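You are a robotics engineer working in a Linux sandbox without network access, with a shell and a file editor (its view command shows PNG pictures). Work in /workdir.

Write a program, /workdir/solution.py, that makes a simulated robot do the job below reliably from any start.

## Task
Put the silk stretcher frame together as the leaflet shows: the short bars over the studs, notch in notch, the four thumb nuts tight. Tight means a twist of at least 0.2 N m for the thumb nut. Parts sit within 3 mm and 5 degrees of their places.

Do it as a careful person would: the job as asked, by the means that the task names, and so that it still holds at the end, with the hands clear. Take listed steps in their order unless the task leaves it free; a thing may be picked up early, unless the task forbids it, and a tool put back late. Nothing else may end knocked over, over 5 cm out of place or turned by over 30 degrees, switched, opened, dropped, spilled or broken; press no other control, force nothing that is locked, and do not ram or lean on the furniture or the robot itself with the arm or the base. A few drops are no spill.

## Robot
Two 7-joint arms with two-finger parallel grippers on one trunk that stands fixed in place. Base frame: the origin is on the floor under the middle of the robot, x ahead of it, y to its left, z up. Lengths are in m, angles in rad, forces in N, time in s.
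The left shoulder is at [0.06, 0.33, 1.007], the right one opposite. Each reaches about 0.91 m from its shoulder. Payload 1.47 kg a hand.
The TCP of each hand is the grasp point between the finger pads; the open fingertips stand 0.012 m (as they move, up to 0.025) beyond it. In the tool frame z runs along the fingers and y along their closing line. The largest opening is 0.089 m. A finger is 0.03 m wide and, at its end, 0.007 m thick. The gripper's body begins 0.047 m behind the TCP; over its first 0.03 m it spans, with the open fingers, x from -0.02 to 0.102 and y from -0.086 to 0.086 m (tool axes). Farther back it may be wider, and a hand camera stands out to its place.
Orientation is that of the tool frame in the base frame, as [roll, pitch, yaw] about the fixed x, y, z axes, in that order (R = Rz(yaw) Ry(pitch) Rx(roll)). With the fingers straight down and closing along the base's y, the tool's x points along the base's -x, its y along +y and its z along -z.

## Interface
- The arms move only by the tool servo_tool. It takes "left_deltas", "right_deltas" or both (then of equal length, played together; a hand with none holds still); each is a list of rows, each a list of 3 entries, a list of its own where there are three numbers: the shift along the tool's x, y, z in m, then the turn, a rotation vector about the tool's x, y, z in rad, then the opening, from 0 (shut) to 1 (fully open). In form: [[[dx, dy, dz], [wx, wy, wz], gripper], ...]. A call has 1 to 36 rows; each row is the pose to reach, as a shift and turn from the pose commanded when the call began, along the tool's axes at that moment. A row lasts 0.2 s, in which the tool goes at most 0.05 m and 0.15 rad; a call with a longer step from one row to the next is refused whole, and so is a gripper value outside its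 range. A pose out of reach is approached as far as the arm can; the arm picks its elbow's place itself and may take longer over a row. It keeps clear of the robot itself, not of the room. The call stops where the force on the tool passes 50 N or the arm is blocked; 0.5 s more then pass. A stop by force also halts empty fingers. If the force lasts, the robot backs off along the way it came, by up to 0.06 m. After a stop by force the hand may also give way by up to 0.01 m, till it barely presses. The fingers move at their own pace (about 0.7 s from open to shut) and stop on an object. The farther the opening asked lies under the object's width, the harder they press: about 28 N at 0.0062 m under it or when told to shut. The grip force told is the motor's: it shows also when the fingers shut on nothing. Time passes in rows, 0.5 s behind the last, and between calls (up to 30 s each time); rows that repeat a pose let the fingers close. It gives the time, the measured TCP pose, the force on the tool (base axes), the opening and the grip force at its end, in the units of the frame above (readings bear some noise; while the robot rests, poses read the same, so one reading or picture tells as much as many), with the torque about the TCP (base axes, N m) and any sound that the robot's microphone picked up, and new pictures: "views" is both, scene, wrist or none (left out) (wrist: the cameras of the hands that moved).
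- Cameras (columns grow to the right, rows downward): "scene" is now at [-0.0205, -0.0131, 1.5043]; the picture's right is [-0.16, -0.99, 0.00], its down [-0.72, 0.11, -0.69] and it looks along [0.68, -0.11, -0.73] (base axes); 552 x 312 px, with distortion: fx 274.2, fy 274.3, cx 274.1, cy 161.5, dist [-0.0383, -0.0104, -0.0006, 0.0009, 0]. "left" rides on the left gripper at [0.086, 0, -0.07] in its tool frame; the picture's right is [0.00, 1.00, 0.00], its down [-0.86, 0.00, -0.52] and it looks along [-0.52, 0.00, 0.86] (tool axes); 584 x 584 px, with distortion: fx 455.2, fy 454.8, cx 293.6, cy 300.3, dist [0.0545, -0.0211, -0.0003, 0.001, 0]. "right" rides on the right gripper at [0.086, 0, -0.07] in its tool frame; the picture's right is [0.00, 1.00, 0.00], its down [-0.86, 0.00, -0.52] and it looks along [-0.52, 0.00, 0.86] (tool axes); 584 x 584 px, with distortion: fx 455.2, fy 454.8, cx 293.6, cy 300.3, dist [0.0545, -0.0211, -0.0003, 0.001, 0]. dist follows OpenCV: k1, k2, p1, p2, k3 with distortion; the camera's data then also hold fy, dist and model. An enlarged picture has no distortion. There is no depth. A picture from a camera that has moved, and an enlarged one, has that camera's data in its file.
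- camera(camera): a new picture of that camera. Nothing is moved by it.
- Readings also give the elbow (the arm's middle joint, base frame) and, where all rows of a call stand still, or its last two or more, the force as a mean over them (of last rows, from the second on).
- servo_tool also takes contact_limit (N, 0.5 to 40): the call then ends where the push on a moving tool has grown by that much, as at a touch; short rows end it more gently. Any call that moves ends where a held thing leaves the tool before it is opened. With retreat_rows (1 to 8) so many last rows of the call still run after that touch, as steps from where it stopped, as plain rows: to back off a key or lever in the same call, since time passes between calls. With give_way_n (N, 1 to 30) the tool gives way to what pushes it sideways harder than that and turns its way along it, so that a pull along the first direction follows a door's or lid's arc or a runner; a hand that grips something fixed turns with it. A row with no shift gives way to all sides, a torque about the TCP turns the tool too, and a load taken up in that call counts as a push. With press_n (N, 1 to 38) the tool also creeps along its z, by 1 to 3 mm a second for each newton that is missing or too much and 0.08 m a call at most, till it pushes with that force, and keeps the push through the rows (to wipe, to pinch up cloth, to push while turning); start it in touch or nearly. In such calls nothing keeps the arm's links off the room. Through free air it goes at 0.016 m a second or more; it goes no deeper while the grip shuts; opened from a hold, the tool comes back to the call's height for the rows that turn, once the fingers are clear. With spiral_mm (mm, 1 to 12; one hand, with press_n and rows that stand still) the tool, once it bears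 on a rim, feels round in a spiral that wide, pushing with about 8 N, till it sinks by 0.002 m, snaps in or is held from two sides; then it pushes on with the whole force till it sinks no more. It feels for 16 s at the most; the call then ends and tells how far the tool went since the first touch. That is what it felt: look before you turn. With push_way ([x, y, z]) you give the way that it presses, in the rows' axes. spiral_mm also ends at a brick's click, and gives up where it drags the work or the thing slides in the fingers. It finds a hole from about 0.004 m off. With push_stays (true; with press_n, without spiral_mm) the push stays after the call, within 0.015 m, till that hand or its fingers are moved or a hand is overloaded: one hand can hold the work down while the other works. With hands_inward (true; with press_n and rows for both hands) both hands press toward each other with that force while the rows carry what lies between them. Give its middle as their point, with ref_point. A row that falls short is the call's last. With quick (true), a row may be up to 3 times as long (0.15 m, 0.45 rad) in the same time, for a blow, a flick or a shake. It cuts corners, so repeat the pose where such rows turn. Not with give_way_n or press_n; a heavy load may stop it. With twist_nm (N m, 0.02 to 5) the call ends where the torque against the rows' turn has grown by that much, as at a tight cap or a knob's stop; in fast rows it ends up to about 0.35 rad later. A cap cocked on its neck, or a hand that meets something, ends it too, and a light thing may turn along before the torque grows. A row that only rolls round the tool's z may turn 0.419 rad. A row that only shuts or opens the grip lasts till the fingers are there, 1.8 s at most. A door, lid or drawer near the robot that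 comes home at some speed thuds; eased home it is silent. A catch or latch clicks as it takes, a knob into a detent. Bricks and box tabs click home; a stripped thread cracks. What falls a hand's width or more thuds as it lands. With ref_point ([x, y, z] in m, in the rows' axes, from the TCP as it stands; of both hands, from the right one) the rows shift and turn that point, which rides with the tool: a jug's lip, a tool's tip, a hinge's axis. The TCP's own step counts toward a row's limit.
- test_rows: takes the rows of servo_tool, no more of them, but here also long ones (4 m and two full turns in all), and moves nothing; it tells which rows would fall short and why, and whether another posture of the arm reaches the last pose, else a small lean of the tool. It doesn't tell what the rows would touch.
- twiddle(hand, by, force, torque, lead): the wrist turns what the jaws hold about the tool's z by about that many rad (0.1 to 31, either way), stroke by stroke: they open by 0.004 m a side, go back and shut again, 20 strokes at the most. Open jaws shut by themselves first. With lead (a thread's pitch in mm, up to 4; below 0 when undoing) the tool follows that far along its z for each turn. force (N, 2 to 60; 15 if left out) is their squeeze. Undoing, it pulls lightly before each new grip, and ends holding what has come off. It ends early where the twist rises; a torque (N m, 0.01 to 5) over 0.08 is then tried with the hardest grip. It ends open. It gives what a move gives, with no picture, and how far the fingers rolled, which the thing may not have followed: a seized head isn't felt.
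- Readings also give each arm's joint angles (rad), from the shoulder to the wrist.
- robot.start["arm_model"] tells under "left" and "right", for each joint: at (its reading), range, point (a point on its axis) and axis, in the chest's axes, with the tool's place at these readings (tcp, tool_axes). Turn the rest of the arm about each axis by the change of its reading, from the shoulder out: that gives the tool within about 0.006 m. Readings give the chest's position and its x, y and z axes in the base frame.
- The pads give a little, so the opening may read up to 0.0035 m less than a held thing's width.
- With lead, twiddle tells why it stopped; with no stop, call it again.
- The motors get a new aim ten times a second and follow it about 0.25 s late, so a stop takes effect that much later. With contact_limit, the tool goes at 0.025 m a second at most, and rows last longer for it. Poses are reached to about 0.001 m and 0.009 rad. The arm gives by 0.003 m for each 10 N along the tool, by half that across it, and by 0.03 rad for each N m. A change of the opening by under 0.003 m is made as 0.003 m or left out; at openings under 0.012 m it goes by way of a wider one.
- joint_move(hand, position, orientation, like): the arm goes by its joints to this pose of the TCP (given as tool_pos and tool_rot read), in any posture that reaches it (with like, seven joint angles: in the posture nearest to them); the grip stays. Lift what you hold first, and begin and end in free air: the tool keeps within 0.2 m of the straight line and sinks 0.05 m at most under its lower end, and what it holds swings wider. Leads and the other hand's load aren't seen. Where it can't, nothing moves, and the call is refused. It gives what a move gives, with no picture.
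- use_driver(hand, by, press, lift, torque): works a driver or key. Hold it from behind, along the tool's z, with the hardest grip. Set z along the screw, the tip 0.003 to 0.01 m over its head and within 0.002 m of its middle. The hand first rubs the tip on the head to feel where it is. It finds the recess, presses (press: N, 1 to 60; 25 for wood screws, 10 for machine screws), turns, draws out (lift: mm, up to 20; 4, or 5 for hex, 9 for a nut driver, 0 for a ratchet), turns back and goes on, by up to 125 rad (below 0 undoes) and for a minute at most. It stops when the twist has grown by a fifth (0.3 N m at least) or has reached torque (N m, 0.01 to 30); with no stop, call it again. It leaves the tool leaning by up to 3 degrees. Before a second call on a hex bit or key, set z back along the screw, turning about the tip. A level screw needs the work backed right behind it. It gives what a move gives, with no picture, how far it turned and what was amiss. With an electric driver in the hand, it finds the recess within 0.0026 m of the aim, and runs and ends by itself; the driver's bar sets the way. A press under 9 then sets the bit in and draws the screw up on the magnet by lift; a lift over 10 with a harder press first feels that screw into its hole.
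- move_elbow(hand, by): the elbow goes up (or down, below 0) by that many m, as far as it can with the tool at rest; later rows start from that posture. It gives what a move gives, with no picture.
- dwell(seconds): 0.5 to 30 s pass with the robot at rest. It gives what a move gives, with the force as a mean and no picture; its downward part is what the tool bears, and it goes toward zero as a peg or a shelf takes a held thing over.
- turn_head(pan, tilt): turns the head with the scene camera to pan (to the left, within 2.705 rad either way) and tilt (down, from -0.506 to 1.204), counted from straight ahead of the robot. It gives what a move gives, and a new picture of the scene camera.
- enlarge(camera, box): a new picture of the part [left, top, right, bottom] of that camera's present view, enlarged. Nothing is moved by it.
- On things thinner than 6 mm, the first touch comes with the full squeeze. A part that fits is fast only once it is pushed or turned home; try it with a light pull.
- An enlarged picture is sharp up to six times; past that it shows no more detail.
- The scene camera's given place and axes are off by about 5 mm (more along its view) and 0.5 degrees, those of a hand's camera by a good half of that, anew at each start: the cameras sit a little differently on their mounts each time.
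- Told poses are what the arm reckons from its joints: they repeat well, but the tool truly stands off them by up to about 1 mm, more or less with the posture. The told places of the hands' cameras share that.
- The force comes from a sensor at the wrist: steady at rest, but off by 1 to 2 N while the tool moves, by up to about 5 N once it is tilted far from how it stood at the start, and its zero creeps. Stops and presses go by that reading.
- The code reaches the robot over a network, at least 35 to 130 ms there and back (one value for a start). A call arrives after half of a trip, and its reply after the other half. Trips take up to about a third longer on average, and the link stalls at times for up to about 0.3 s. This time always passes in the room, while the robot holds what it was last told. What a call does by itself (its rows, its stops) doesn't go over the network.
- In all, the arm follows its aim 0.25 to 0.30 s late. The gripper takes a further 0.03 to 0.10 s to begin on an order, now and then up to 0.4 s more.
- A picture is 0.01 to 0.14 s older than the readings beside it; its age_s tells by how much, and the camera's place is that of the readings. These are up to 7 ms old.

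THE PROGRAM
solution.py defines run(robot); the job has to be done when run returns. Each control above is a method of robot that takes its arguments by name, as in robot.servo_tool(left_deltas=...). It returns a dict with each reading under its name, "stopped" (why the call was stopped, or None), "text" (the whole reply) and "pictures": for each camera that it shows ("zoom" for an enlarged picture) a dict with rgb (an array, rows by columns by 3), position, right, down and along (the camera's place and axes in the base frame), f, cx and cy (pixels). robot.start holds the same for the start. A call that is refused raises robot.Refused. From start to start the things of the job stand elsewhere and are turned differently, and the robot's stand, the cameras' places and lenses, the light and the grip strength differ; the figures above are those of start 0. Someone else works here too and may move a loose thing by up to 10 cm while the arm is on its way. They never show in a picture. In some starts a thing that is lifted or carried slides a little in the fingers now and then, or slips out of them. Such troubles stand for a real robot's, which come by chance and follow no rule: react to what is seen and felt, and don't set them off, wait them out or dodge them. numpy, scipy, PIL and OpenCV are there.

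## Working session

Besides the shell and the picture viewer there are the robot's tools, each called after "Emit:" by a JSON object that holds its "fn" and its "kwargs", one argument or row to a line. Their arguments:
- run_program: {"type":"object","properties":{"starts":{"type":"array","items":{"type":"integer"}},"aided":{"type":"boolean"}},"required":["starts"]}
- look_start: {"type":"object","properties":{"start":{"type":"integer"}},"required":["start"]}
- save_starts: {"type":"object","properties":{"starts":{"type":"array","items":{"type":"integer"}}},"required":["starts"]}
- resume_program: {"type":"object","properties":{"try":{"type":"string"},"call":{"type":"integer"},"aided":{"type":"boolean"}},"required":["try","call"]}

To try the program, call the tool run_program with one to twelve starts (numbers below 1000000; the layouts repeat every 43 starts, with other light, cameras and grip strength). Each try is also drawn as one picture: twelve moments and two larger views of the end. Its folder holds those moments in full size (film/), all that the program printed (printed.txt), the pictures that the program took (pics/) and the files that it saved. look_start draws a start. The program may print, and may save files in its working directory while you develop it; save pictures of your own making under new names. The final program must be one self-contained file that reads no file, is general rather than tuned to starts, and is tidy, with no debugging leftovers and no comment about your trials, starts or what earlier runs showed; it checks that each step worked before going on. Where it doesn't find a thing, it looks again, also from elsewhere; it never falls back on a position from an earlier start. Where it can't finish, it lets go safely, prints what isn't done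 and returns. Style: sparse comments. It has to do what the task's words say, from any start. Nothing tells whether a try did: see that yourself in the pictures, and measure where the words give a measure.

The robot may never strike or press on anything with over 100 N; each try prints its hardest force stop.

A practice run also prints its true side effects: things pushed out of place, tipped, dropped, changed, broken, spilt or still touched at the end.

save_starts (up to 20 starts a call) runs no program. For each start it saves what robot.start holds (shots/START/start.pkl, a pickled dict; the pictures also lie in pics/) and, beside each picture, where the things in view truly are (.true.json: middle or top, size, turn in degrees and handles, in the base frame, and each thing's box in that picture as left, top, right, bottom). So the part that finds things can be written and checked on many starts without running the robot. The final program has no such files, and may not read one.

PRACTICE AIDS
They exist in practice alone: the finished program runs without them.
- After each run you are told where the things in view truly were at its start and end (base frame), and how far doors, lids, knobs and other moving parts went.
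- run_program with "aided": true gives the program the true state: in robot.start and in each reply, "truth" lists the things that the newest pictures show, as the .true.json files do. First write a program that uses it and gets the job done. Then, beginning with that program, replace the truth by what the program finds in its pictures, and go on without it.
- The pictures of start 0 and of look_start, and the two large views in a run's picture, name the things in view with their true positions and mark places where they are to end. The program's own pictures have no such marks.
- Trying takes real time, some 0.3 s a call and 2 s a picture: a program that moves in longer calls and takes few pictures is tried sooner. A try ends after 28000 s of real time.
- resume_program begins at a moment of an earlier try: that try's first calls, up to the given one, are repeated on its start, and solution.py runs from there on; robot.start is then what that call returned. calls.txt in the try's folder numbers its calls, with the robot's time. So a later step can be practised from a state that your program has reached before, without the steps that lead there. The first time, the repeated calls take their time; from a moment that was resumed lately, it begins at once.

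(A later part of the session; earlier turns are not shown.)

```bash
cd /workdir && cat dev/f.sh; cat dev/sum.sh; cat src/z_dev.py; bash dev/sum.sh 032 2>/dev/null | cut -c1-220 | head -120
```

```text
f () 
{ 
    grep -vE " pic | mark|feel|twist|slide|pair" runs/032_start$1/notes.txt | sed -E 's/ n\[[^]]*\]//g; s/ +/ /g' | awk -v a=$2 -v b=$3 '$1>=a && $1<=b' | cut -c1-${4:-210}
}
#!/bin/bash
# short digest of the runs NNN
for d in /workdir/runs/$1_*; do echo "== $(basename $d)"; grep -E "SETBACK|SLID|SOUND|STOPPED|stop |refused|survey ([^4]|4.{0,120}$)" $d/notes.txt | cut -c1-${2:-220}
echo "  takes $(grep -c ' take ' $d/notes.txt) feels: $(grep ' feel ' $d/notes.txt | sed -E 's/.*feel (.)[a-z]* \[[^]]*\] \[ *[^ ]+ +[^ ]+ +([^] ]+) *\].*/\1\2/' | tr '\n' ' ') pairs: $(grep ' pair ' $d/notes.txt | awk '{print $4}' | tr '\n' ' ') untw $(grep -c untwisted $d/notes.txt)"
grep ' twists ' $d/notes.txt | sed -E 's/.*(.{18})\] (w.*)/ \1 \2;/' | tr -d '\n'; echo; done


import pickle, time as _time
np.set_printoptions(precision=2, suppress=True, linewidth=250)
_DEV = {"job": None, "n": 0, "setbacks": 0, "t0": _time.time()}
MAX_SETBACKS = 14
FAULTS = {}
SKIP_TIGHTEN = False
_RESUME, _RESURVEY = None, False


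def note(*words):
    job = _DEV["job"]
    t = max(arm.reply["time_s"] for arm in job.arms) if job else 0
    with open("notes.txt", "a") as f:
        print(f"{t:6.1f} c{_DEV.get('calls', 0)}", *words, file=f)


def shares(edges):
    return "/".join("-" if s is None else f"{s:.2f}" for s in map(edges.support, range(2 if edges.part.kind == "nut" else 6)))


def keep(picture, arm):
    _DEV["n"] += 1
    name = f"v{_DEV['n']:03d}"
    job = _DEV["job"]
    cv2.imwrite(name + ".png", np.asarray(picture["rgb"])[..., ::-1])
    pickle.dump(dict({k: v for k, v in picture.items() if k != "rgb"}, mount=arm.mount.copy(), arm=arm.name, pos=arm.pos, yaw=arm.yaw,
                     parts=[(p.kind, p.state.copy()) for p in job.parts]), open(name + ".pkl", "wb"))
    return name


class _Counting:
    def __init__(self, robot):
        self._robot = robot

    def __getattr__(self, name):
        thing = getattr(self._robot, name)
        if name in ("start", "Refused"):
            return thing

        def call(**kw):
            _DEV["calls"] = _DEV.get("calls", 0) + 1
            reply = thing(**kw)
            truth = reply.get("truth") or ()
            for item in truth.get("things", ()) if isinstance(truth, dict) else truth:
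                if "centre" in item:
                    _DEV.setdefault("truth", {})[item["name"][0], tuple(np.round(item["centre"], 3))] = item
            for line in reply.get("text", "").splitlines():
                if "sound" in line or "heard" in line or "thud" in line or "crack" in line:
                    note("SOUND", line)
            if reply.get("stopped") and "by as much as was asked" not in reply["stopped"] and "torque grew" not in reply["stopped"]:
                note("STOPPED", reply["stopped"])
            return reply
        return call


def dev_start(job, robot):
    _DEV["job"] = job
    for arm in job.arms:
        arm.robot = _Counting(robot)
    if _RESUME:
        import base64, zlib
        d = pickle.loads(zlib.decompress(base64.b64decode(_RESUME)))
        _DEV["calls"] = d["calls"]
        _DEV["resumed"] = not _RESURVEY
        for arm, state in zip(job.arms, d["arms"]):
            arm.__dict__.update(state)
        job.board = Board.__new__(Board)
        job.board.__dict__.update(d["board"])
        job.parts = [Part(k, s[:3], *s[3:]) for k, s in d["parts"]]
        job.tight = [job.parts[i] for i in d["tight"]]
        for arm in job.arms:
            arm.read(robot.start)
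        job.site = d["site"] and Site(*d["site"])
        job.planner = Planner(job.arms, job.board) if d["site"] else None


def dev_truth(job):
    truth = _DEV.pop("truth", {})
    if truth:
        note("truth", *[f"{t['name'][0]}{np.round((np.array(t['centre']) - [0, 0, 0.9]) * 1e3).astype(int).tolist()}y{t['yaw']:.0f}t{t['tilt']}"
                        for t in sorted(truth.values(), key=lambda t: t["name"]) if "bar" in t["name"] or "nut" in t["name"]])


_carry = Job.carry


def _faulty_carry(self, arm, target, yaw, aside=0.0):
    """Test only: lets the part fall over another one."""
    rng = _DEV.setdefault("rng", np.random.default_rng(int(abs(arm.pos[0]) * 1e6)))
    kind = arm.load.kind
    if FAULTS.get(kind, 0) > 0 and not is_askew(arm.load) and rng.random() < 0.6:
        others = [p for p in without(self.parts, arm.load) if arm.spare_reach(p.pos + TRAVEL * UP) > 0.04 and (kind != "nut" or p.kind != "nut")]
        if others:
            FAULTS[kind] -= 1
            other = others[rng.integers(len(others))]
            point = other.point(rng.uniform(-1, 1) * HALF_LENGTH[other.kind] * 0.9, rng.uniform(-0.022, 0.022))
            point[0] = np.clip(point[0], self.board.front + 0.06, self.board.front + 0.2)
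            if arm.spare_reach(point + TRAVEL * UP) < 0.01:
                point = other.pos
            if self.board.margin(point[None]) < 0.06:
                FAULTS[kind] += 1
                return _carry(self, arm, target, yaw, aside)
            yaw = arm.yaw_for(point, rng.uniform(-1.6, 1.6))
            if kind != "nut" and other.kind != "nut" and rng.random() < 0.6:
                yaw += wrap(other.yaw + rng.uniform(-0.15, 0.15) - yaw, np.pi)
            self.travel(arm, [*point[:2], TRAVEL], yaw)
            note("FAULT", kind, arm.load.state * 1e3)
            arm.load, arm.opening = None, 0.06
            arm.servo([arm.row()] * 3)
            arm.set_opening(0.0)
            raise Setback(f"injected drop of a {kind} {FAULTS[kind]}")
    return _carry(self, arm, target, yaw, aside)


Job.carry = _faulty_carry


def dev_resumed():
    return _DEV.pop("resumed", False)


def dev_mark(job):
    _DEV.pop("truth", None)
    d = dict(calls=_DEV.get("calls", 0), board={k: np.float32(v) if np.ndim(v) else v for k, v in job.board.__dict__.items()},
             arms=[{k: v for k, v in arm.__dict__.items() if k not in ("robot", "reply", "load")} for arm in job.arms],
             parts=[(p.kind, p.state.copy()) for p in job.parts], tight=[i for i, p in enumerate(job.parts) if p in job.tight],
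             site=job.site and tuple(job.site.centre[:2]))
    pickle.dump(d, open(f"state_{d['calls']}.pkl", "wb"))
    note("mark")


def dev_setback(job, setback):
    note("SETBACK", setback)
    _DEV["setbacks"] += 1
    if _DEV["setbacks"] > MAX_SETBACKS:
        raise SystemExit("too many setbacks")
== 032_start25
  90.2 c46 SETBACK injected drop of a short 1
 292.1 c153 SETBACK injected drop of a short 0
 337.6 c180 SLID [ -0.01  -1.03  -3.18   0.11 -50.53   0.  ]
 386.5 c207 SLID [  3.56  -0.    -2.51  -1.66 -14.73   0.  ]
 463.9 c251 SETBACK injected drop of a nut 0
 516.9 c275 STOPPED stopped in row 5 (left hand): the held thing left the tool; the commanded pose is now the measured one
 518.8 c275 SETBACK the thumb nut slipped out of the fingers
 518.8 c276 SOUND heard: thud, thud
 579.0 c303 survey 10 7 l[523, 183, 0, 1576, 0, 0] s[458, 68, 0, 3136, 0, 0] l[394, 183, 0, 1576, 0, 0] n[415, -6, 0, -8, 0, 0] n[475, -421, 0, -6, 0, 0] s[458, 298, 0, 3136, 0, 0] n[391, -172, 0, -47, 0, 0]
 579.0 c303 SETBACK not all parts are to be seen
 655.2 c335 survey 10 7 l[523, 183, 0, 1576, 0, 0] s[459, 68, 0, 3144, 0, 0] l[393, 184, 0, 1576, 0, 0] n[415, -6, 0, -8, 0, 0] n[475, -421, 0, -6, 0, 0] s[458, 298, 0, 3135, 0, 0] n[390, -172, 0, -47, 0, 0]
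 655.2 c335 SETBACK not all parts are to be seen
 730.7 c367 survey 10 7 l[523, 183, 0, 1576, 0, 0] s[458, 68, 0, 3137, 0, 0] l[393, 183, 0, 1576, 0, 0] n[415, -6, 0, -8, 0, 0] n[474, -421, 0, -6, 0, 0] s[458, 298, 0, 3135, 0, 0] n[390, -172, 0, -47, 0, 0]
 730.7 c367 SETBACK not all parts are to be seen
 806.7 c399 survey 10 7 l[523, 183, 0, 1576, 0, 0] s[459, 68, 0, 3144, 0, 0] l[394, 184, 0, 1576, 0, 0] n[415, -6, 0, -8, 0, 0] n[474, -421, 0, -6, 0, 0] s[458, 298, 0, 3136, 0, 0] n[390, -172, 0, -47, 0, 0]
 806.7 c399 SETBACK not all parts are to be seen
 882.4 c431 survey 10 7 l[523, 183, 0, 1576, 0, 0] s[459, 68, 0, 3144, 0, 0] l[393, 184, 0, 1576, 0, 0] n[415, -6, 0, -8, 0, 0] n[475, -421, 0, -6, 0, 0] s[458, 298, 0, 3136, 0, 0] n[390, -172, 0, -47, 0, 0]
 882.4 c431 SETBACK not all parts are to be seen
 957.5 c463 survey 10 7 l[523, 183, 0, 1576, 0, 0] s[459, 68, 0, 3136, 0, 0] l[394, 183, 0, 1576, 0, 0] n[415, -6, 0, -8, 0, 0] n[474, -421, 0, -6, 0, 0] s[458, 298, 0, 3136, 0, 0] n[390, -172, 0, -47, 0, 0]
 957.5 c463 SETBACK not all parts are to be seen
  takes 12 feels: s0.99 s0.11  pairs: 99.37 0.66 0.85 1.34 0.44  untw 7

== 032_start26
 196.1 c104 SETBACK injected drop of a short 1
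 276.9 c141 SETBACK injected drop of a short 0
 413.5 c210 STOPPED stopped in row 5 (left hand): the held thing left the tool; the commanded pose is now the measured one
 415.3 c210 SETBACK the short bar slipped out of the fingers
 518.6 c258 SETBACK injected drop of a nut 0
 607.7 c306 STOPPED stopped in row 5 (left hand): the held thing left the tool; the commanded pose is now the measured one
 609.2 c306 SETBACK the thumb nut slipped out of the fingers
 787.4 c399 STOPPED stopped in row 11 (right hand): the held thing left the tool; the commanded pose is now the measured one
 790.0 c399 SETBACK the thumb nut slipped out of the fingers
  takes 18 feels: s0. s-0.24 n0.74 n0.08 n0.4 n2.1 n0.61  pairs: 64.58 0.26 0.25 0.42 0.37  untw 7

== 032_start29
  94.4 c45 SETBACK a short bar is not where it should be
 154.7 c75 SETBACK injected drop of a short 1
 270.7 c130 survey 10 7 s[518, 178, 0, 91, 0, 0] l[477, -25, 0, 1580, 0, 0] l[554, -48, 0, 1446, 0, 0] n[410, 262, 0, 0, 0, 0] n[479, -252, 0, -69, 0, 0] n[585, 293, 0, 0, 0, 0] n[590, -312, 0, 43, 0, 0]
 270.7 c130 SETBACK not all parts are to be seen
 390.6 c180 survey 10 7 s[518, 178, 0, 90, 0, 0] l[478, -25, 0, 1581, 0, 0] l[554, -48, 0, 1446, 0, 0] n[410, 263, 0, 0, 0, 0] n[479, -253, 0, -69, 0, 0] n[585, 293, 0, 0, 0, 0] n[589, -312, 0, 43, 0, 0]
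 390.6 c180 SETBACK not all parts are to be seen
 506.0 c229 survey 10 7 s[518, 178, 0, 90, 0, 0] l[478, -25, 0, 1581, 0, 0] l[554, -48, 0, 1446, 0, 0] n[410, 263, 0, 0, 0, 0] n[479, -252, 0, -69, 0, 0] n[585, 293, 0, 0, 0, 0] n[590, -311, 0, 43, 0, 0]
 506.0 c229 SETBACK not all parts are to be seen
 647.5 c288 survey 10 7 s[518, 178, 0, 90, 0, 0] l[478, -25, 0, 1580, 0, 0] l[554, -48, 0, 1446, 0, 0] n[410, 262, 0, 0, 0, 0] n[479, -252, 0, -69, 0, 0] n[585, 293, 0, 0, 0, 0] n[590, -311, 0, 43, 0, 0]
 647.5 c288 SETBACK not all parts are to be seen
 775.9 c343 survey 10 7 s[518, 179, 0, 90, 0, 0] l[478, -25, 0, 1580, 0, 0] l[554, -48, 0, 1445, 0, 0] n[410, 263, 0, 0, 0, 0] n[479, -253, 0, -69, 0, 0] n[585, 293, 0, 0, 0, 0] n[589, -312, 0, 43, 0, 0]
 775.9 c343 SETBACK not all parts are to be seen
 915.7 c409 survey 10 7 s[518, 178, 0, 90, 0, 0] l[477, -25, 0, 1580, 0, 0] l[554, -48, 0, 1446, 0, 0] n[410, 262, 0, 0, 0, 0] n[479, -252, 0, -69, 0, 0] n[585, 293, 0, 0, 0, 0] n[590, -311, 0, 43, 0, 0]
 915.7 c409 SETBACK not all parts are to be seen
  takes 2 feels:  pairs:  untw 7

== 032_start30
  84.7 c41 SETBACK injected drop of a nut 0
 184.7 c87 SETBACK injected drop of a short 1
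 353.6 c166 SETBACK injected drop of a long 1
 407.9 c192 SETBACK injected drop of a long 0
 511.5 c243 STOPPED stopped in row 5 (left hand): the held thing left the tool; the commanded pose is now the measured one
 513.1 c243 SETBACK the long bar slipped out of the fingers
 616.6 c296 SETBACK injected drop of a short 0
 895.7 c425 STOPPED stopped in row 15 (left hand): the held thing left the tool; the commanded pose is now the measured one
 899.3 c425 SETBACK the short bar slipped out of the fingers
1025.6 c488 STOPPED stopped in row 5 (right hand): the held thing left the tool; the commanded pose is now the measured one
1027.1 c488 SETBACK the long bar slipped out of the fingers
1116.8 c535 SLID [-0.02  0.02 -5.39 -0.45 -0.43  0.  ]
1116.8 c535 SETBACK a long bar is not where it should be
1222.7 c586 SETBACK a long bar is not where it should be
  takes 23 feels: s0.3 s0.1 n1.72 n3.15 n3.35 n2.76 n0.96 n0.99 n0.41  pairs: 88.55 97.22 97.46 0.46 16.79 17.15 0.57 0.72 0.83 0.67  untw 6

== 032_start32
 109.3 c58 SETBACK injected drop of a short 1
 568.9 c291 SETBACK parts are left lying on each other
 703.7 c360 SETBACK injected drop of a long 1
 822.5 c414 survey 10 7 s[386, -333, 0, 1583, 0, 0] l[356, -1, 0, 4706, 0, 0] n[476, 194, 0, 2876, 0, 0] n[329, -338, 0, -220, 0, 0] n[446, -338, 0, -244, 0, 0] n[536, 188, 0, -40, 0, 0] s[450, 283, 0, 1560, 0, 0]
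 822.5 c414 SETBACK not all parts are to be seen
 964.3 c475 survey 10 7 s[385, -333, 0, 1583, 0, 0] l[356, -1, 0, 4705, 0, 0] n[475, 195, 0, 2876, 0, 0] n[329, -338, 0, -220, 0, 0] n[446, -338, 0, -244, 0, 0] n[536, 189, 0, -40, 0, 0] s[450, 284, 0, 1560, 0, 0]
 964.3 c475 SETBACK not all parts are to be seen
1109.1 c536 survey 10 7 s[386, -333, 0, 1583, 0, 0] l[356, -1, 0, 4714, 0, 0] n[476, 194, 0, 2876, 0, 0] n[329, -338, 0, -220, 0, 0] n[446, -338, 0, -244, 0, 0] n[536, 188, 0, -40, 0, 0] s[450, 284, 0, 1560, 0, 0]
1109.1 c536 SETBACK not all parts are to be seen
1258.5 c600 survey 10 7 s[386, -333, 0, 1583, 0, 0] l[356, -1, 0, 4705, 0, 0] n[475, 194, 0, 2876, 0, 0] n[329, -338, 0, -220, 0, 0] n[446, -338, 0, -244, 0, 0] n[536, 188, 0, -40, 0, 0] s[450, 283, 0, 1559, 0, 0]
1258.5 c600 SETBACK not all parts are to be seen
1395.1 c657 survey 10 7 s[386, -333, 0, 1583, 0, 0] l[355, -1, 0, 4714, 0, 0] n[475, 194, 0, 2876, 0, 0] n[329, -338, 0, -220, 0, 0] n[446, -338, 0, -244, 0, 0] n[536, 188, 0, -40, 0, 0] s[450, 284, 0, 1560, 0, 0]
1395.1 c657 SETBACK not all parts are to be seen
1556.0 c729 survey 10 7 s[386, -333, 0, 1583, 0, 0] l[356, -1, 0, 4705, 0, 0] n[475, 194, 0, 2876, 0, 0] n[329, -338, 0, -220, 0, 0] n[446, -338, 0, -244, 0, 0] n[536, 188, 0, -40, 0, 0] s[450, 283, 0, 1559, 0, 0]
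1556.0 c729 SETBACK not all parts are to be seen
  takes 9 feels:  pairs: 47.93  untw 8

== 032_start35
  90.9 c45 SETBACK injected drop of a nut 0
 156.5 c76 SLID [ 0.  0. -3.  0.  0.  0.]
 200.0 c105 SETBACK injected drop of a long 1
 243.4 c130 SETBACK injected drop of a long 0
 400.1 c224 STOPPED stopped in row 5 (right hand): the held thing left the tool; the commanded pose is now the measured one
 401.5 c224 SETBACK the short bar slipped out of the fingers
 537.7 c312 SETBACK a thumb nut is not where it should be
 593.0 c337 STOPPED stopped in row 6 (left hand): the held thing left the tool; the commanded pose is now the measured one
 594.7 c337 SETBACK the thumb nut slipped out of the fingers
  takes 18 feels: s0. s-0.1 n1.35 n2.36 n2.69 n4.35 n3.1 n2.31 n0.48 n0.27 n0.85  pairs: 209.34 0.60 0.46 0.50  untw 2

== 032_start36
  79.6 c41 STOPPED stopped in row 5 (right hand): the held thing left the tool; the commanded pose is now the measured one
  81.4 c41 SETBACK the thumb nut slipped out of the fingers
 175.0 c86 STOPPED stopped in row 11 (left hand): the held thing left the tool; the commanded pose is now the measured one
 177.6 c86 SETBACK the thumb nut slipped out of the fingers
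 236.5 c116 SETBACK injected drop of a long 1
 288.6 c142 SETBACK injected drop of a long 0
 480.1 c245 SETBACK injected drop of a short 1
 576.1 c288 survey 10 7 s[568, 146, 0, 3139, 0, 0] l[634, 31, 0, 1576, 0, 0] n[488, -159, 0, 23, 0, 0] n[651, 289, 0, 0, 0, 0] n[704, 162, 0, -56, 0, 0] n[533, 441, 15, 2204, -3142, 0] l[504, 31, 0, 4716, 0, 0]
 576.1 c288 SETBACK not all parts are to be seen
 676.2 c329 survey 10 7 s[568, 146, 0, 3138, 0, 0] l[634, 31, 0, 1576, 0, 0] n[488, -159, 0, 23, 0, 0] n[651, 289, 0, 0, 0, 0] n[704, 162, 0, -56, 0, 0] n[533, 442, 15, 2204, -3142, 0] l[504, 31, 0, 4716, 0, 0]
 676.2 c329 SETBACK not all parts are to be seen
 777.0 c370 survey 10 7 s[568, 146, 0, 3138, 0, 0] l[633, 31, 0, 1576, 0, 0] n[488, -159, 0, 23, 0, 0] n[651, 289, 0, 0, 0, 0] n[703, 162, 0, -56, 0, 0] n[532, 442, 15, 2204, -3142, 0] l[503, 31, 0, 4715, 0, 0]
 777.0 c370 SETBACK not all parts are to be seen
 884.4 c414 survey 10 7 s[569, 146, 0, 3137, 0, 0] l[634, 30, 0, 1575, 0, 0] n[488, -159, 0, 23, 0, 0] n[651, 289, 0, 0, 0, 0] n[703, 162, 0, -56, 0, 0] n[533, 442, 15, 2204, -3142, 0] l[504, 31, 0, 4715, 0, 0]
 884.4 c414 SETBACK not all parts are to be seen
 983.8 c455 survey 10 7 s[568, 146, 0, 3139, 0, 0] l[633, 31, 0, 1576, 0, 0] n[488, -159, 0, 23, 0, 0] n[651, 289, 0, 0, 0, 0] n[704, 162, 0, -56, 0, 0] n[533, 441, 15, 2204, -3142, 0] l[504, 31, 0, 4716, 0, 0]
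 983.8 c455 SETBACK not all parts are to be seen
1083.2 c496 survey 10 7 s[569, 146, 0, 3138, 0, 0] l[634, 31, 0, 1576, 0, 0] n[488, -159, 0, 23, 0, 0] n[651, 289, 0, 0, 0, 0] n[704, 162, 0, -56, 0, 0] n[533, 442, 15, 2204, -3142, 0] l[504, 31, 0, 4715, 0, 0]
1083.2 c496 SETBACK not all parts are to be seen
  takes 10 feels: s-0.2  pairs: 63.95 0.43 0.30  untw 11
```

```bash
cd /workdir && source dev/f.sh; echo 36; f 36 460 580 260; echo; echo 38; grep -E "SETBACK|STOPPED|FAULT" runs/032_start38/notes.txt | cut -c1-160; cat dev/show.py
```

```text
36
 466.0 c237 expect short [ 0.47 -1. 0. -1.19 0. 0. ] 1.00/1.00/-/1.00/1.00/1.00
 471.1 c240 closed right short w 28.1 27.7 [0.39 0.49 0.85] [-0.05 0.23 -0.06 1.86 0.02 1.05 -0.59]
 471.1 c241 expect short [0.01 0.15 0. 0.11 0. 0. ] 1.00/0.97/-/-/1.00/1.00
 477.2 c243 FAULT short [ 522.44 -32.74 49.3 1626.48 -2. 0. ]
 480.1 c245 SETBACK injected drop of a short 1
 526.2 c266 made out None None None 0.55
 526.2 c266 survey 4 7 s[568, 146, 0, 3139, 0, 0] l[634, 31, 0, 1576, 0, 0] l[504, 31, 0, 4716, 0, 0]
 576.1 c288 made out None None None 0.55
 576.1 c288 survey 10 7 s[568, 146, 0, 3139, 0, 0] l[634, 31, 0, 1576, 0, 0] l[504, 31, 0, 4716, 0, 0]
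 576.1 c288 SETBACK not all parts are to be seen

38
 103.4 c49 FAULT nut [ 639.62  247.44   47.02 4598.59   -3.      0.  ]
 106.2 c51 SETBACK injected drop of a nut 0
 230.7 c112 FAULT long [ 640.41 -146.35   49.5  1885.56   11.      0.  ]
 233.4 c114 SETBACK injected drop of a long 1
 351.4 c165 SETBACK a long bar is not where it should be
 473.4 c221 SETBACK a long bar is not where it should be
 585.5 c270 SETBACK a long bar is not where it should be
 703.7 c323 SETBACK a long bar is not where it should be
 812.7 c375 SETBACK not all parts are to be seen
 946.5 c428 SETBACK a long bar is not where it should be
1047.4 c477 SETBACK not all parts are to be seen
1176.2 c531 SETBACK not all parts are to be seen
1291.5 c583 SETBACK not all parts are to be seen
1420.7 c636 SETBACK a long bar is not where it should be
"""show.py run out n [n...]: draws the fits of the recorded parts in these pictures"""
import sys,pickle,glob
exec(open('src/a_head.py').read()+open('src/b_vision.py').read()+open('dev/viz.py').read())
np.set_printoptions(precision=2,suppress=True,linewidth=200)
def loadv(run,n):
    d=pickle.load(open(f'runs/{run}/v{n:03d}.pkl','rb')); d['rgb']=cv2.imread(f'runs/{run}/v{n:03d}.png')[...,::-1]
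    return d,View(d,d['mount']),[Part(k,s[:3],*s[3:]) for k,s in d['parts']]
if __name__=='__main__':
    run=sys.argv[1]; ims=[]
    for n in map(int,sys.argv[2:]):
        d,v,parts=loadv(run,n)
        fits=[locate(p,v,0.005,without(parts,p)) for p in parts]
        im=draw(fits,d['rgb'],2 if len(sys.argv)==3 else 1.2 if len(sys.argv)<=6 else 1)
        cv2.putText(im,str(n),(4,16),0,0.5,(0,0,255),1); ims.append(im)
    cols=1 if len(ims)==1 else 2 if len(ims)<=4 else 3
    while len(ims)%cols: ims.append(ims[0]*0)
    cv2.imwrite('dev/m.png',np.vstack([np.hstack(ims[i:i+cols]) for i in range(0,len(ims),cols)]))
```

```bash
cd /workdir && source dev/f.sh; awk '$1>=480 && $1<=530' runs/032_start36/notes.txt | cut -c1-330; echo; awk '$1>=230 && $1<=480' runs/032_start38/notes.txt | sed -E 's/ n\[[^]]*\](y[-0-9]*t[-0-9.a-zA-Z]*)?//g; s/ +/ /g' | grep -v mark | cut -c1-230
```

```text
 480.1 c245 SETBACK injected drop of a short 1
 482.7 c247 mark
 491.4 c250 pic v071
 493.7 c252 pic v072
 506.9 c255 twisted left [0.51 0.3  0.25] [ 1.57 -0.3  -1.26  1.58 -0.28  1.66 -2.37] True False
 510.2 c257 untwisted left [0.48 0.3  0.22] [ 0.25 -0.19 -0.15  1.81 -0.03  1.52 -2.57]
 511.2 c259 pic v073
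 513.6 c261 pic v074
 524.2 c264 pic v075
 526.2 c266 pic v076
 526.2 c266 made out None None None 0.55
 526.2 c266 survey 4 7 s[568, 146, 0, 3139, 0, 0] l[634, 31, 0, 1576, 0, 0] n[488, -159, 0, 23, 0, 0] n[651, 289, 0, 0, 0, 0] n[704, 162, 0, -56, 0, 0] n[533, 441, 15, 2204, -3142, 0] l[504, 31, 0, 4716, 0, 0]

 230.7 c112 FAULT long [ 640.41 -146.35 49.5 1885.56 11. 0. ]
 233.4 c114 SETBACK injected drop of a long 1
 244.8 c119 pic v032
 247.2 c121 pic v033
 256.5 c124 pic v034
 259.0 c126 pic v035
 269.4 c129 pic v036
 270.7 c131 pic v037
 270.7 c131 made out None None None 0.55
 275.6 c133 pic v038
 278.1 c135 pic v039
 278.1 c135 made out None None None 0.55
 283.4 c137 pic v040
 284.6 c139 pic v041
 284.6 c139 made out None None None 0.55
 284.6 c139 survey 4 7 s[501, -358, 0, -1504, 0, 0] s[613, 262, 0, 348, 0, 0] l[635, -50, 0, 4714, 0, 0]
 284.6 c139 truth l[636, -48, 14]y-90t0 l[707, -118, 15]y106t143 s[612, 263, 9]y-160t0 s[502, -357, 9]y-86t0 t[630, 233, 12]y-169t90 t[629, -407, 7]y97t0 t[663, 134, 7]y61t0 t[506, 151, 7]y-31t0
 291.1 c141 pic v042
 293.6 c143 pic v043
 305.5 c147 pic v044
 313.0 c150 pic v045
 315.5 c152 pic v046
 327.5 c156 pic v047
 335.0 c159 pic v048
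 336.5 c161 pic v049
 336.5 c161 made out long [ 706.79 -118.4 16.97 -1296.08 -13.58 1661.01] 1.6609972233028338 0.6951612903225806
 336.5 c161 survey 10 8 s[501, -358, 0, -1504, 0, 0] s[613, 262, 0, 348, 0, 0] l[635, -50, 0, 4714, 0, 0] l[707, -118, 17, -1296, -14, 1661]
 336.5 c161 truth l[636, -48, 14]y-90t0 l[707, -118, 15]y106t143 s[612, 263, 9]y-160t0 s[502, -357, 9]y-86t0 t[630, 233, 12]y-169t90 t[629, -407, 7]y97t0 t[663, 134, 7]y61t0 t[506, 151, 7]y-31t0
 336.5 c161 take left long [ 706.79 -118.4 16.97] -> [ 565. -105. 0.] cost 4.3 shift 0.04 lean 0.45 space 0.011
 351.4 c165 pic v050
 351.4 c165 expect long [ 6.43 1.78 -0.06 -4.87 0. 0. ] 0.00/1.00/0.00/-/-/-
 351.4 c165 SETBACK a long bar is not where it should be
 358.5 c169 pic v051
 360.9 c171 pic v052
 375.8 c174 twisted right [ 0.51 -0.3 0.25] [ 1.16 -0.1 -1.02 1.57 -0.09 1.63 -2.53] True False
 379.0 c176 untwisted right [ 0.48 -0.3 0.22] [ 0.25 -0.18 -0.16 1.79 -0.03 1.53 -2.57]
 380.1 c178 pic v053
 382.6 c180 pic v054
 385.7 c182 pic v055
 386.9 c184 pic v056
 386.9 c184 made out None None None 0.55
 392.3 c186 pic v057
 394.8 c188 pic v058
 394.8 c188 made out None None None 0.55
 399.8 c190 pic v059
 401.1 c192 pic v060
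 401.1 c192 made out None None None 0.55
 401.1 c192 survey 4 7 s[501, -357, 0, -1504, 0, 0] s[613, 262, 0, 348, 0, 0] l[636, -50, 0, 4714, 0, 0]
 401.1 c192 truth l[636, -48, 14]y-90t0 l[707, -118, 15]y106t143 s[612, 263, 9]y-160t0 s[502, -357, 9]y-86t0 t[630, 233, 12]y-169t90 t[629, -407, 7]y97t0 t[663, 134, 7]y61t0 t[506, 151, 7]y-31t0
 407.3 c194 pic v061
 409.8 c196 pic v062
 421.7 c200 pic v063
 429.2 c203 pic v064
 431.7 c205 pic v065
 443.6 c208 twisted left [0.56 0.44 0.22] [ 0.87 0.52 -1.52 1.4 0.52 1.69 2.24] True False
 448.2 c210 untwisted left [0.48 0.44 0.22] [-0.25 -0.13 -0.01 1.75 0. 1.53 2.56]
 449.9 c212 pic v066
 457.4 c215 pic v067
 458.7 c217 pic v068
 458.7 c217 made out long [ 708.27 -118.15 14.69 -1292.08 -6.84 1676.79] 1.6767901882281606 0.5768156214629314
 458.7 c217 survey 10 8 s[501, -357, 0, -1504, 0, 0] s[613, 262, 0, 348, 0, 0] l[636, -50, 0, 4714, 0, 0] l[708, -118, 15, -1292, -7, 1677]
 458.7 c217 truth l[636, -48, 14]y-90t0 l[707, -118, 15]y106t143 s[612, 263, 9]y-160t0 s[502, -357, 9]y-86t0 t[630, 233, 12]y-169t90 t[629, -407, 7]y97t0 t[663, 134, 7]y61t0 t[506, 151, 7]y-31t0
 458.7 c217 take left long [ 708.27 -118.15 14.69] -> [ 565. -105. 0.] cost 4.3 shift 0.04 lean 0.45 space 0.012
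 473.4 c221 pic v069
 473.4 c221 expect long [ 5.08 1.4 -0.02 -9.54 0. 0. ] 0.00/0.98/0.00/-/-/-
 473.4 c221 SETBACK a long bar is not where it should be
```

```bash
cd /workdir && python - <<'E'
import cv2,numpy as np
fs=['runs/032_start36/v073.png','runs/032_start36/v075.png','runs/032_start36/v076.png','runs/032_start38/v036.png','runs/032_start38/v049.png','runs/032_start38/v050.png']
ims=[cv2.imread(f) for f in fs]
cv2.imwrite('dev/m.png',np.vstack([np.hstack(ims[:3]),np.hstack(ims[3:])]))
E
```

```text
(no output)
```

View /workdir/dev/m.png

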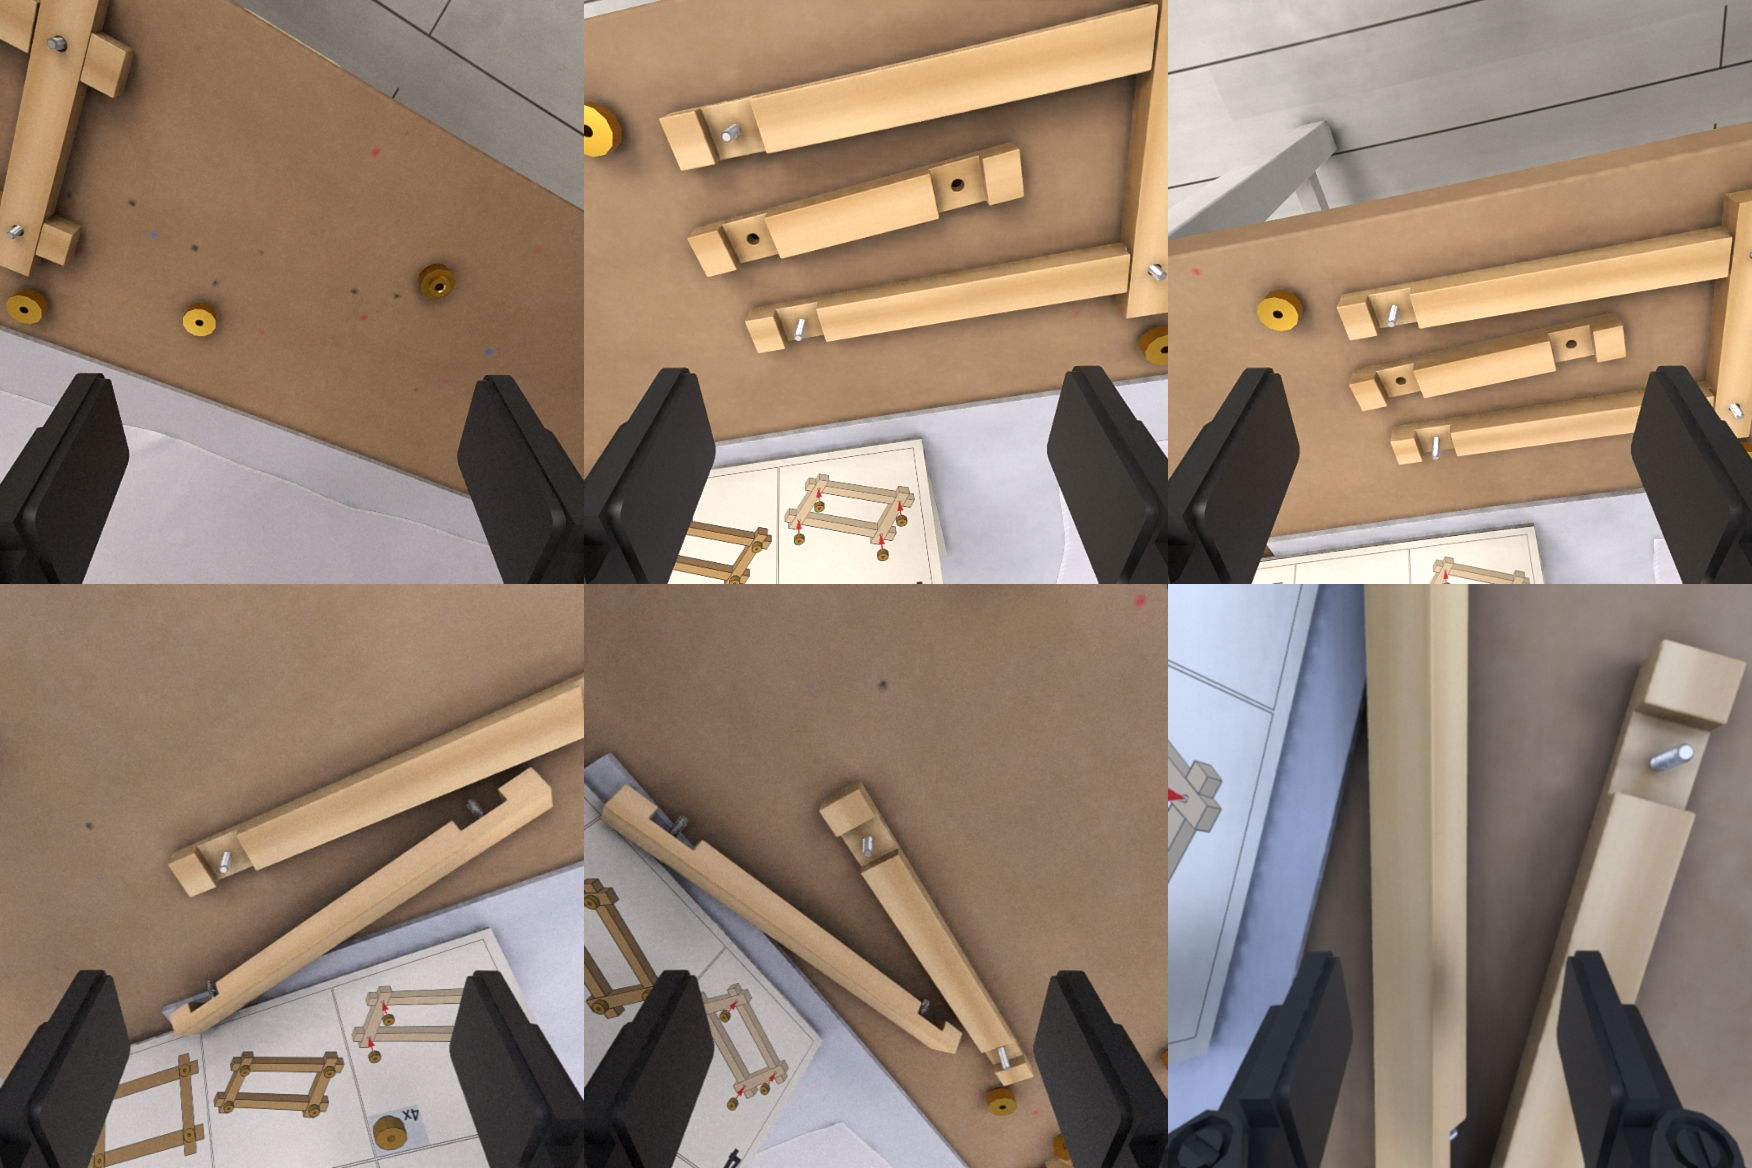

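```bash
cd /workdir && g() { grep -vE " pic | mark|twist|slide|pair" runs/032_start$1/notes.txt | sed -E 's/ +/ /g' | grep -B$3 -E "$2" | cut -c1-${4:-200}; }; echo 39; g 39 "in the way" 7; echo; echo 37; g 37 "did not close" 5 260
```

```text
39
 581.3 c316 expect long [ 2.26 -1.07 0. -1.4 0. 0. ] 1.00/1.00/0.88/-/0.47/-
 585.9 c319 feel nut [0. 0.] [-0.17 -0.07 -0.14] [0.2, 1.0, 0.7]
 590.8 c323 expect nut [0.36 0.37 0. 0. 0. 0. ] 0.69/1.00
 590.8 c323 take left nut [579.79 92.94 5.77] -> [575. 90. 0.] cost 2.1 shift -0.004 lean 0.0 space 0.024
 597.8 c325 expect nut [ 1.21 -0.16 0. 0. 0. 0. ] 0.93/1.00
 603.0 c328 closed left nut w 24.8 27.4 [ 0.06 -0.46 -0.09] [ 0.09 0.42 0.39 1.64 -0.17 1.12 1.2 ]
 616.1 c333 put 5.3
 616.1 c333 SETBACK something is in the way of the thumb nut
--
 674.0 c357 made out nut [ 569.18 89.94 3.25 3141.59 -782.11 12.17] 0.7821842857604613 0.9524456521739131
 674.0 c357 survey 4 8 l[455, -101, 0, 4717, 0, 0] s[520, -217, 0, 3136, 0, 0] n[455, -216, 24, 4921, 0, 0] n[586, 13, 23, 4099, 0, 0] l[586, -103, 0, 1573, 0, 0] s[520, 13, 0, 3137, 0, 0] n[586, -217
 674.0 c357 truth l[586, -102, 14]y-90t0 l[456, -101, 14]y90t0 s[521, 13, 9]y180t0 s[522, -217, 9]y0t0 t[586, 13, 31]y71t0 t[586, -217, 31]y147t0 t[572, 90, 11]y150t45 t[456, -216, 31]y178t0
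 674.0 c357 take left nut [569.18 89.94 5.76] -> [575. 90. 0.] cost 2.1 shift -0.004 lean 0.0 space 0.019
 684.4 c360 expect nut [-1.24 -0.04 0. 0. 0. 0. ] 0.84/1.00
 689.1 c363 closed left nut w 24.8 28.0 [-0.04 -0.03 0.12] [ 0.78 0.4 -0.41 1.67 0.17 1.1 0.34]
 701.1 c368 put 5.2
 701.1 c368 SETBACK something is in the way of the thumb nut
--
 747.9 c388 made out nut [ 568.49 89.74 4.74 3141.59 -781.56 -0.65] 0.7815591340322599 0.9891304347826086
 747.9 c388 survey 4 8 l[455, -102, 0, 4717, 0, 0] s[520, -217, 0, 3136, 0, 0] n[455, -216, 24, 4921, 0, 0] n[586, 12, 23, 4099, 0, 0] l[585, -103, 0, 1573, 0, 0] s[520, 13, 0, 3137, 0, 0] n[586, -217
 747.9 c388 truth l[586, -102, 14]y-90t0 l[456, -101, 14]y90t0 s[521, 13, 9]y180t0 s[522, -217, 9]y0t0 t[586, 13, 31]y71t0 t[586, -217, 31]y147t0 t[573, 90, 11]y149t45 t[456, -216, 31]y178t0
 747.9 c388 take left nut [568.49 89.74 5.75] -> [575. 90. 0.] cost 2.1 shift -0.004 lean 0.0 space 0.018
 758.3 c391 expect nut [-0.45 -0.28 0. 0. 0. 0. ] 0.83/1.00
 763.2 c394 closed left nut w 24.8 28.4 [-0.03 0.12 0.13] [ 0.7 0.39 -0.31 1.67 0.13 1.1 0.35]
 775.2 c399 put 5.2
 775.2 c399 SETBACK something is in the way of the thumb nut

37
 191.0 c99 survey 4 8 s[494, 32, 0, -107, 0, 0] l[406, -161, 0, 4714, 0, 0] l[535, -161, 0, 4712, 0, 0] n[432, 162, 0, -75, 0, 0] n[396, -399, 0, -321, 0, 0] n[443, 103, 0, -297, 0, 0] n[529, -446, 0, -5, 0, 0] s[553, -438, 8, -843, 2, -611]
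 191.0 c99 truth l[536, -163, 14]y-90t0 l[407, -163, 14]y90t0 s[494, 31, 9]y-6t0 s[557, -436, 15]y-48t35 t[433, 162, 7]y37t0 t[397, -401, 7]y-13t0 t[443, 103, 7]y-62t0 t[530, -449, 7]y104t0
 191.0 c99 take right short [ 552.58 -437.65 7.75] -> [ 540. -390. 0.] cost 3.4 shift -0.025 lean 0.0 space 0.006
 201.3 c102 expect short [ 0.06 -0.14 0. 0.39 0. 0. ] 1.00/1.00/0.67/0.92/1.00/1.00
 206.2 c105 closed right short w 33.1 28.1 [-0.19 -0.08 0.64] [-0.23 0.22 -0. 1.86 -0. 1.06 0.61]
 206.2 c105 SETBACK the fingers did not close on the short bar
--
 243.5 c122 survey 4 8 s[493, 32, 0, -107, 0, 0] l[406, -161, 0, 4713, 0, 0] l[535, -161, 0, 4712, 0, 0] n[432, 162, 0, -75, 0, 0] n[396, -399, 0, -321, 0, 0] n[442, 103, 0, -297, 0, 0] n[529, -446, 0, -5, 0, 0] s[552, -438, 8, -845, 2, -613]
 243.5 c122 truth l[536, -163, 14]y-90t0 l[407, -163, 14]y90t0 s[494, 31, 9]y-6t0 s[556, -436, 15]y-48t35 t[433, 162, 7]y37t0 t[397, -401, 7]y-13t0 t[443, 103, 7]y-62t0 t[530, -449, 7]y104t0
 243.5 c122 take right short [ 552.32 -437.9 7.93] -> [ 540. -390. 0.] cost 3.5 shift -0.025 lean 0.0 space 0.006
 253.4 c125 expect short [0.19 0.28 0. 0.44 0. 0. ] 1.00/1.00/0.75/0.83/1.00/1.00
 258.2 c128 closed right short w 33.1 28.2 [-0.35 -0.42 -0.12] [-0.15 0.22 -0.09 1.87 0.02 1.05 0.59]
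 258.2 c128 SETBACK the fingers did not close on the short bar
```

```bash
cd /workdir && source dev/f.sh; f 32 105 330 200 | grep -v "expect\|closed" | sed -E 's/ t\[[^]]*\]y[-0-9]*t[0-9]*//g'; echo; f 30 1090 1225 200 | sed -E 's/ t\[[^]]*\]y[-0-9]*t[0-9]*//g'
```

```text
 106.4 c56 FAULT short [ 489.47 -2.72 48.68 1922.33 -2. 0. ]
 109.3 c58 SETBACK injected drop of a short 1
 148.0 c77 made out None None None 0.55
 155.7 c81 made out short [ 475.98 -8.09 13.76 -1502.51 -1.88 1566.82] 1.5668207095258087 1.0
 155.7 c81 survey 4 8 s[386, -333, 0, 1583, 0, 0] l[514, -9, 0, -1524, 0, 0] l[448, -124, 0, -1484, 0, 0] s[476, -8, 14, -1503, -2, 1567]
 155.7 c81 truth l[514, -7, 14]y93t0 l[448, -124, 14]y95t0 s[468, -9, 14]y94t90 s[386, -333, 9]y-89t0
 165.0 c84 drag right short [475.44 -7.54 13.76] [0.26 0.97 0. ]
 171.5 c87 dragged [ 9.77 33.65 -2.08]
 193.1 c99 survey 4 8 s[386, -333, 0, 1583, 0, 0] l[514, -7, 0, -1514, 0, 0] l[448, -124, 0, -1485, 0, 0] s[486, 23, 14, -1513, -2, 1567]
 193.1 c99 truth l[514, -7, 14]y93t0 l[448, -124, 14]y95t0 s[468, -9, 14]y94t90 s[386, -333, 9]y-89t0 s[477, 24, 14]y94t90 t[329, -338, 
 204.9 c103 drag right short [484.62 25.04 13.76] [-0. -1. 0.]
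 211.2 c106 dragged [ 0.75 -32.49 -1.74]
 232.4 c118 survey 4 8 s[385, -333, 0, 1583, 0, 0] l[514, -7, 0, -1512, 0, 0] l[448, -124, 0, -1485, 0, 0] s[485, -11, 14, -1516, -2, 1567]
 232.4 c118 truth l[514, -7, 14]y93t0 l[448, -124, 14]y95t0 s[477, 24, 14]y94t90 s[386, -333, 9]y-89t0 s[477, -9, 14]y94t90 s[477, -10, 14]y94t90 t[536, 189, 
 239.3 c121 drag left short [485.56 -9.67 13.76] [0. 1. 0.]
 245.8 c124 dragged [-0.06 33.17 -1.11]
 267.1 c136 survey 4 8 s[385, -333, 0, 1583, 0, 0] l[514, -8, 0, -1524, 0, 0] l[447, -124, 0, -1485, 0, 0] s[486, 23, 14, -1513, -2, 1567]
 267.1 c136 truth l[514, -7, 14]y93t0 l[448, -124, 14]y95t0 s[477, -10, 14]y94t90 s[386, -333, 9]y-89t0 s[477, 23, 14]y94t90 s[477, 24, 14]y94t90 t[536, 189, 
 278.5 c140 drag left short [485.9 24.19 13.76] [-0.26 0.97 0. ]
 284.9 c143 dragged [-7.62 32.94 -1.01]
 306.8 c155 survey 4 8 s[386, -333, 0, 1583, 0, 0] l[513, -7, 0, -1513, 0, 0] l[448, -124, 0, -1486, 0, 0] s[479, 57, 14, -1509, -2, 1567]
 306.8 c155 truth l[514, -7, 14]y93t0 l[448, -124, 14]y95t0 s[477, 24, 14]y94t90 s[386, -333, 9]y-89t0 s[470, 57, 14]y94t90 s[469, 58, 14]y94t90 t[536, 189, 7
 306.8 c155 take left short [478.62 57.26 13.76] -> [415. 285. 0.] cost 4.0 shift 0 lean 0.0 space 0.002

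1098.5 c525 expect long [ 0.05 -0.13 0. 0.57 0. 0. ] 1.00/1.00/1.00/1.00/1.00/1.00
1098.5 c525 expect long [-0.62 -0.13 0. 4.92 0. 0. ] 1.00/1.00/0.95/1.00/1.00/1.00
1098.5 c525 take left short [442.26 320.41 0. ] -> [418.69 -45.9 0. ] cost 0.1 shift 0 lean 0.0 space 0.090
1105.7 c528 expect short [0.16 1.17 0. 1.18 0. 0. ] 1.00/1.00/-/1.00/1.00/1.00
1111.1 c531 closed left short w 28.1 27.8 [-0.41 -0.06 0.47] [-0.09 -0.25 0.11 2.42 0.03 0.97 0.59]
1111.1 c532 expect short [ 0.06 0.4 0. -0.56 0. 0. ] 1.00/1.00/-/-/0.90/1.00
1116.8 c535 expect short [ 0.15 0.03 -5.15 -0.45 3.93 0. ] 0.82/0.96/-/-/1.00/1.00
1116.8 c535 SLID [-0.02 0.02 -5.39 -0.45 -0.43 0. ]
1116.8 c535 expect long [-0.21 0.92 0. -4.33 0. 0. ] 0.46/0.00/-/1.00/-/-
1116.8 c535 SETBACK a long bar is not where it should be
1126.8 c539 put -0.5
1165.9 c556 made out short [ 325.43 209.23 -0.64 1570.51 2.35 -24.79] 0.02489868219218803 1.0
1165.9 c556 survey 4 8 l[355, -161, 0, 4719, 0, 0] s[511, 119, 0, 1576, 0, 0] l[485, -160, 0, 4719, 0, 0] s[325, 209, 0, 1571, 0, 0]
1165.9 c556 truth l[355, -161, 14]y-90t0 l[485, -160, 14]y-89t0 s[325, 210, 9]y-90t0 s[511, 120, 9]y-90t0
1176.5 c559 expect long [-0.03 0. 0. -0.28 0. 0. ] 1.00/1.00/0.97/1.00/1.00/1.00
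1176.5 c559 expect long [-0.25 -0.23 0. 0.43 0. 0. ] 1.00/1.00/0.92/1.00/1.00/1.00
1176.5 c559 take right short [325.21 209.25 0. ] -> [ 420.33 -276.08 0. ] cost 0.3 shift 0 lean 0.0 space 0.066
1180.6 c561 expect short [-0.35 0.28 0. -7.57 0. 0. ] 1.00/1.00/-/1.00/0.80/1.00
1185.9 c564 closed right short w 28.1 27.8 [-0.58 -0.08 0.52] [ 0.69 0.54 0.56 1.5 -0.3 1.19 -0.27]
1185.9 c565 expect short [-0.52 -0.28 0. -0.56 0. 0. ] 0.94/0.86/-/-/1.00/1.00
1192.4 c568 expect short [-0.23 0.02 -0.81 0. -3.76 0. ] 0.89/1.00/-/-/1.00/0.90
1192.4 c568 expect short [ 0.3 0.03 0. -0.02 0. 0. ] 0.86/0.97/-/-/1.00/1.00
1192.4 c568 expect long [0.58 0.34 0. 0.04 0. 0. ] 1.00/1.00/1.00/-/-/-
1200.5 c573 expect short [ 0.91 0.16 0.23 -1.41 2.41 0. ] 1.00/1.00/1.00/-/-/-
1204.4 c576 expect long [-0.63 0.03 0. 0.24 0. 0. ] 1.00/1.00/1.00/1.00/1.00/1.00
1204.4 c576 expect long [-0.65 -0.21 0. 1. 0. 0. ] 1.00/1.00/0.77/1.00/0.89/1.00
1204.4 c576 take left short [510.95 119.07 0. ] -> [418.68 -45.84 0. ] cost 0.1 shift 0 lean 0.0 space 0.071
1211.4 c579 expect short [-0.03 0.21 0. -2.07 0. 0. ] 1.00/1.00/1.00/-/1.00/1.00
1216.6 c582 closed left short w 28.1 28.0 [-0.12 -0.58 0.67] [ 0.35 0.13 0.1 2. -0.02 1.01 -1.11]
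1216.6 c583 expect short [-0.04 0.54 0. -0.1 0. 0. ] 0.81/0.86/-/-/1.00/1.00
1222.7 c586 expect short [ 0.37 -0.14 0.3 1.17 6.13 0. ] 0.61/0.96/-/-/1.00/0.85
1222.7 c586 expect short [ 0.12 -0.12 0. 1.82 0. 0. ] 0.61/0.96/-/-/1.00/0.85
1222.7 c586 expect long [-0.01 1.08 0. -4.84 0. 0. ] 0.25/0.15/-/1.00/-/-
1222.7 c586 SETBACK a long bar is not where it should be
```

```bash
cd /workdir && grep -E "^1116.8|^1222.7" runs/032_start30/notes.txt | grep pic; python dev/show.py 032_start30 $(grep -E "^1116.8|^1222.7" runs/032_start30/notes.txt | grep pic | sed -E 's/.*v0*//')
```

```text
1116.8 c535 pic v157
1222.7 c586 pic v172
```

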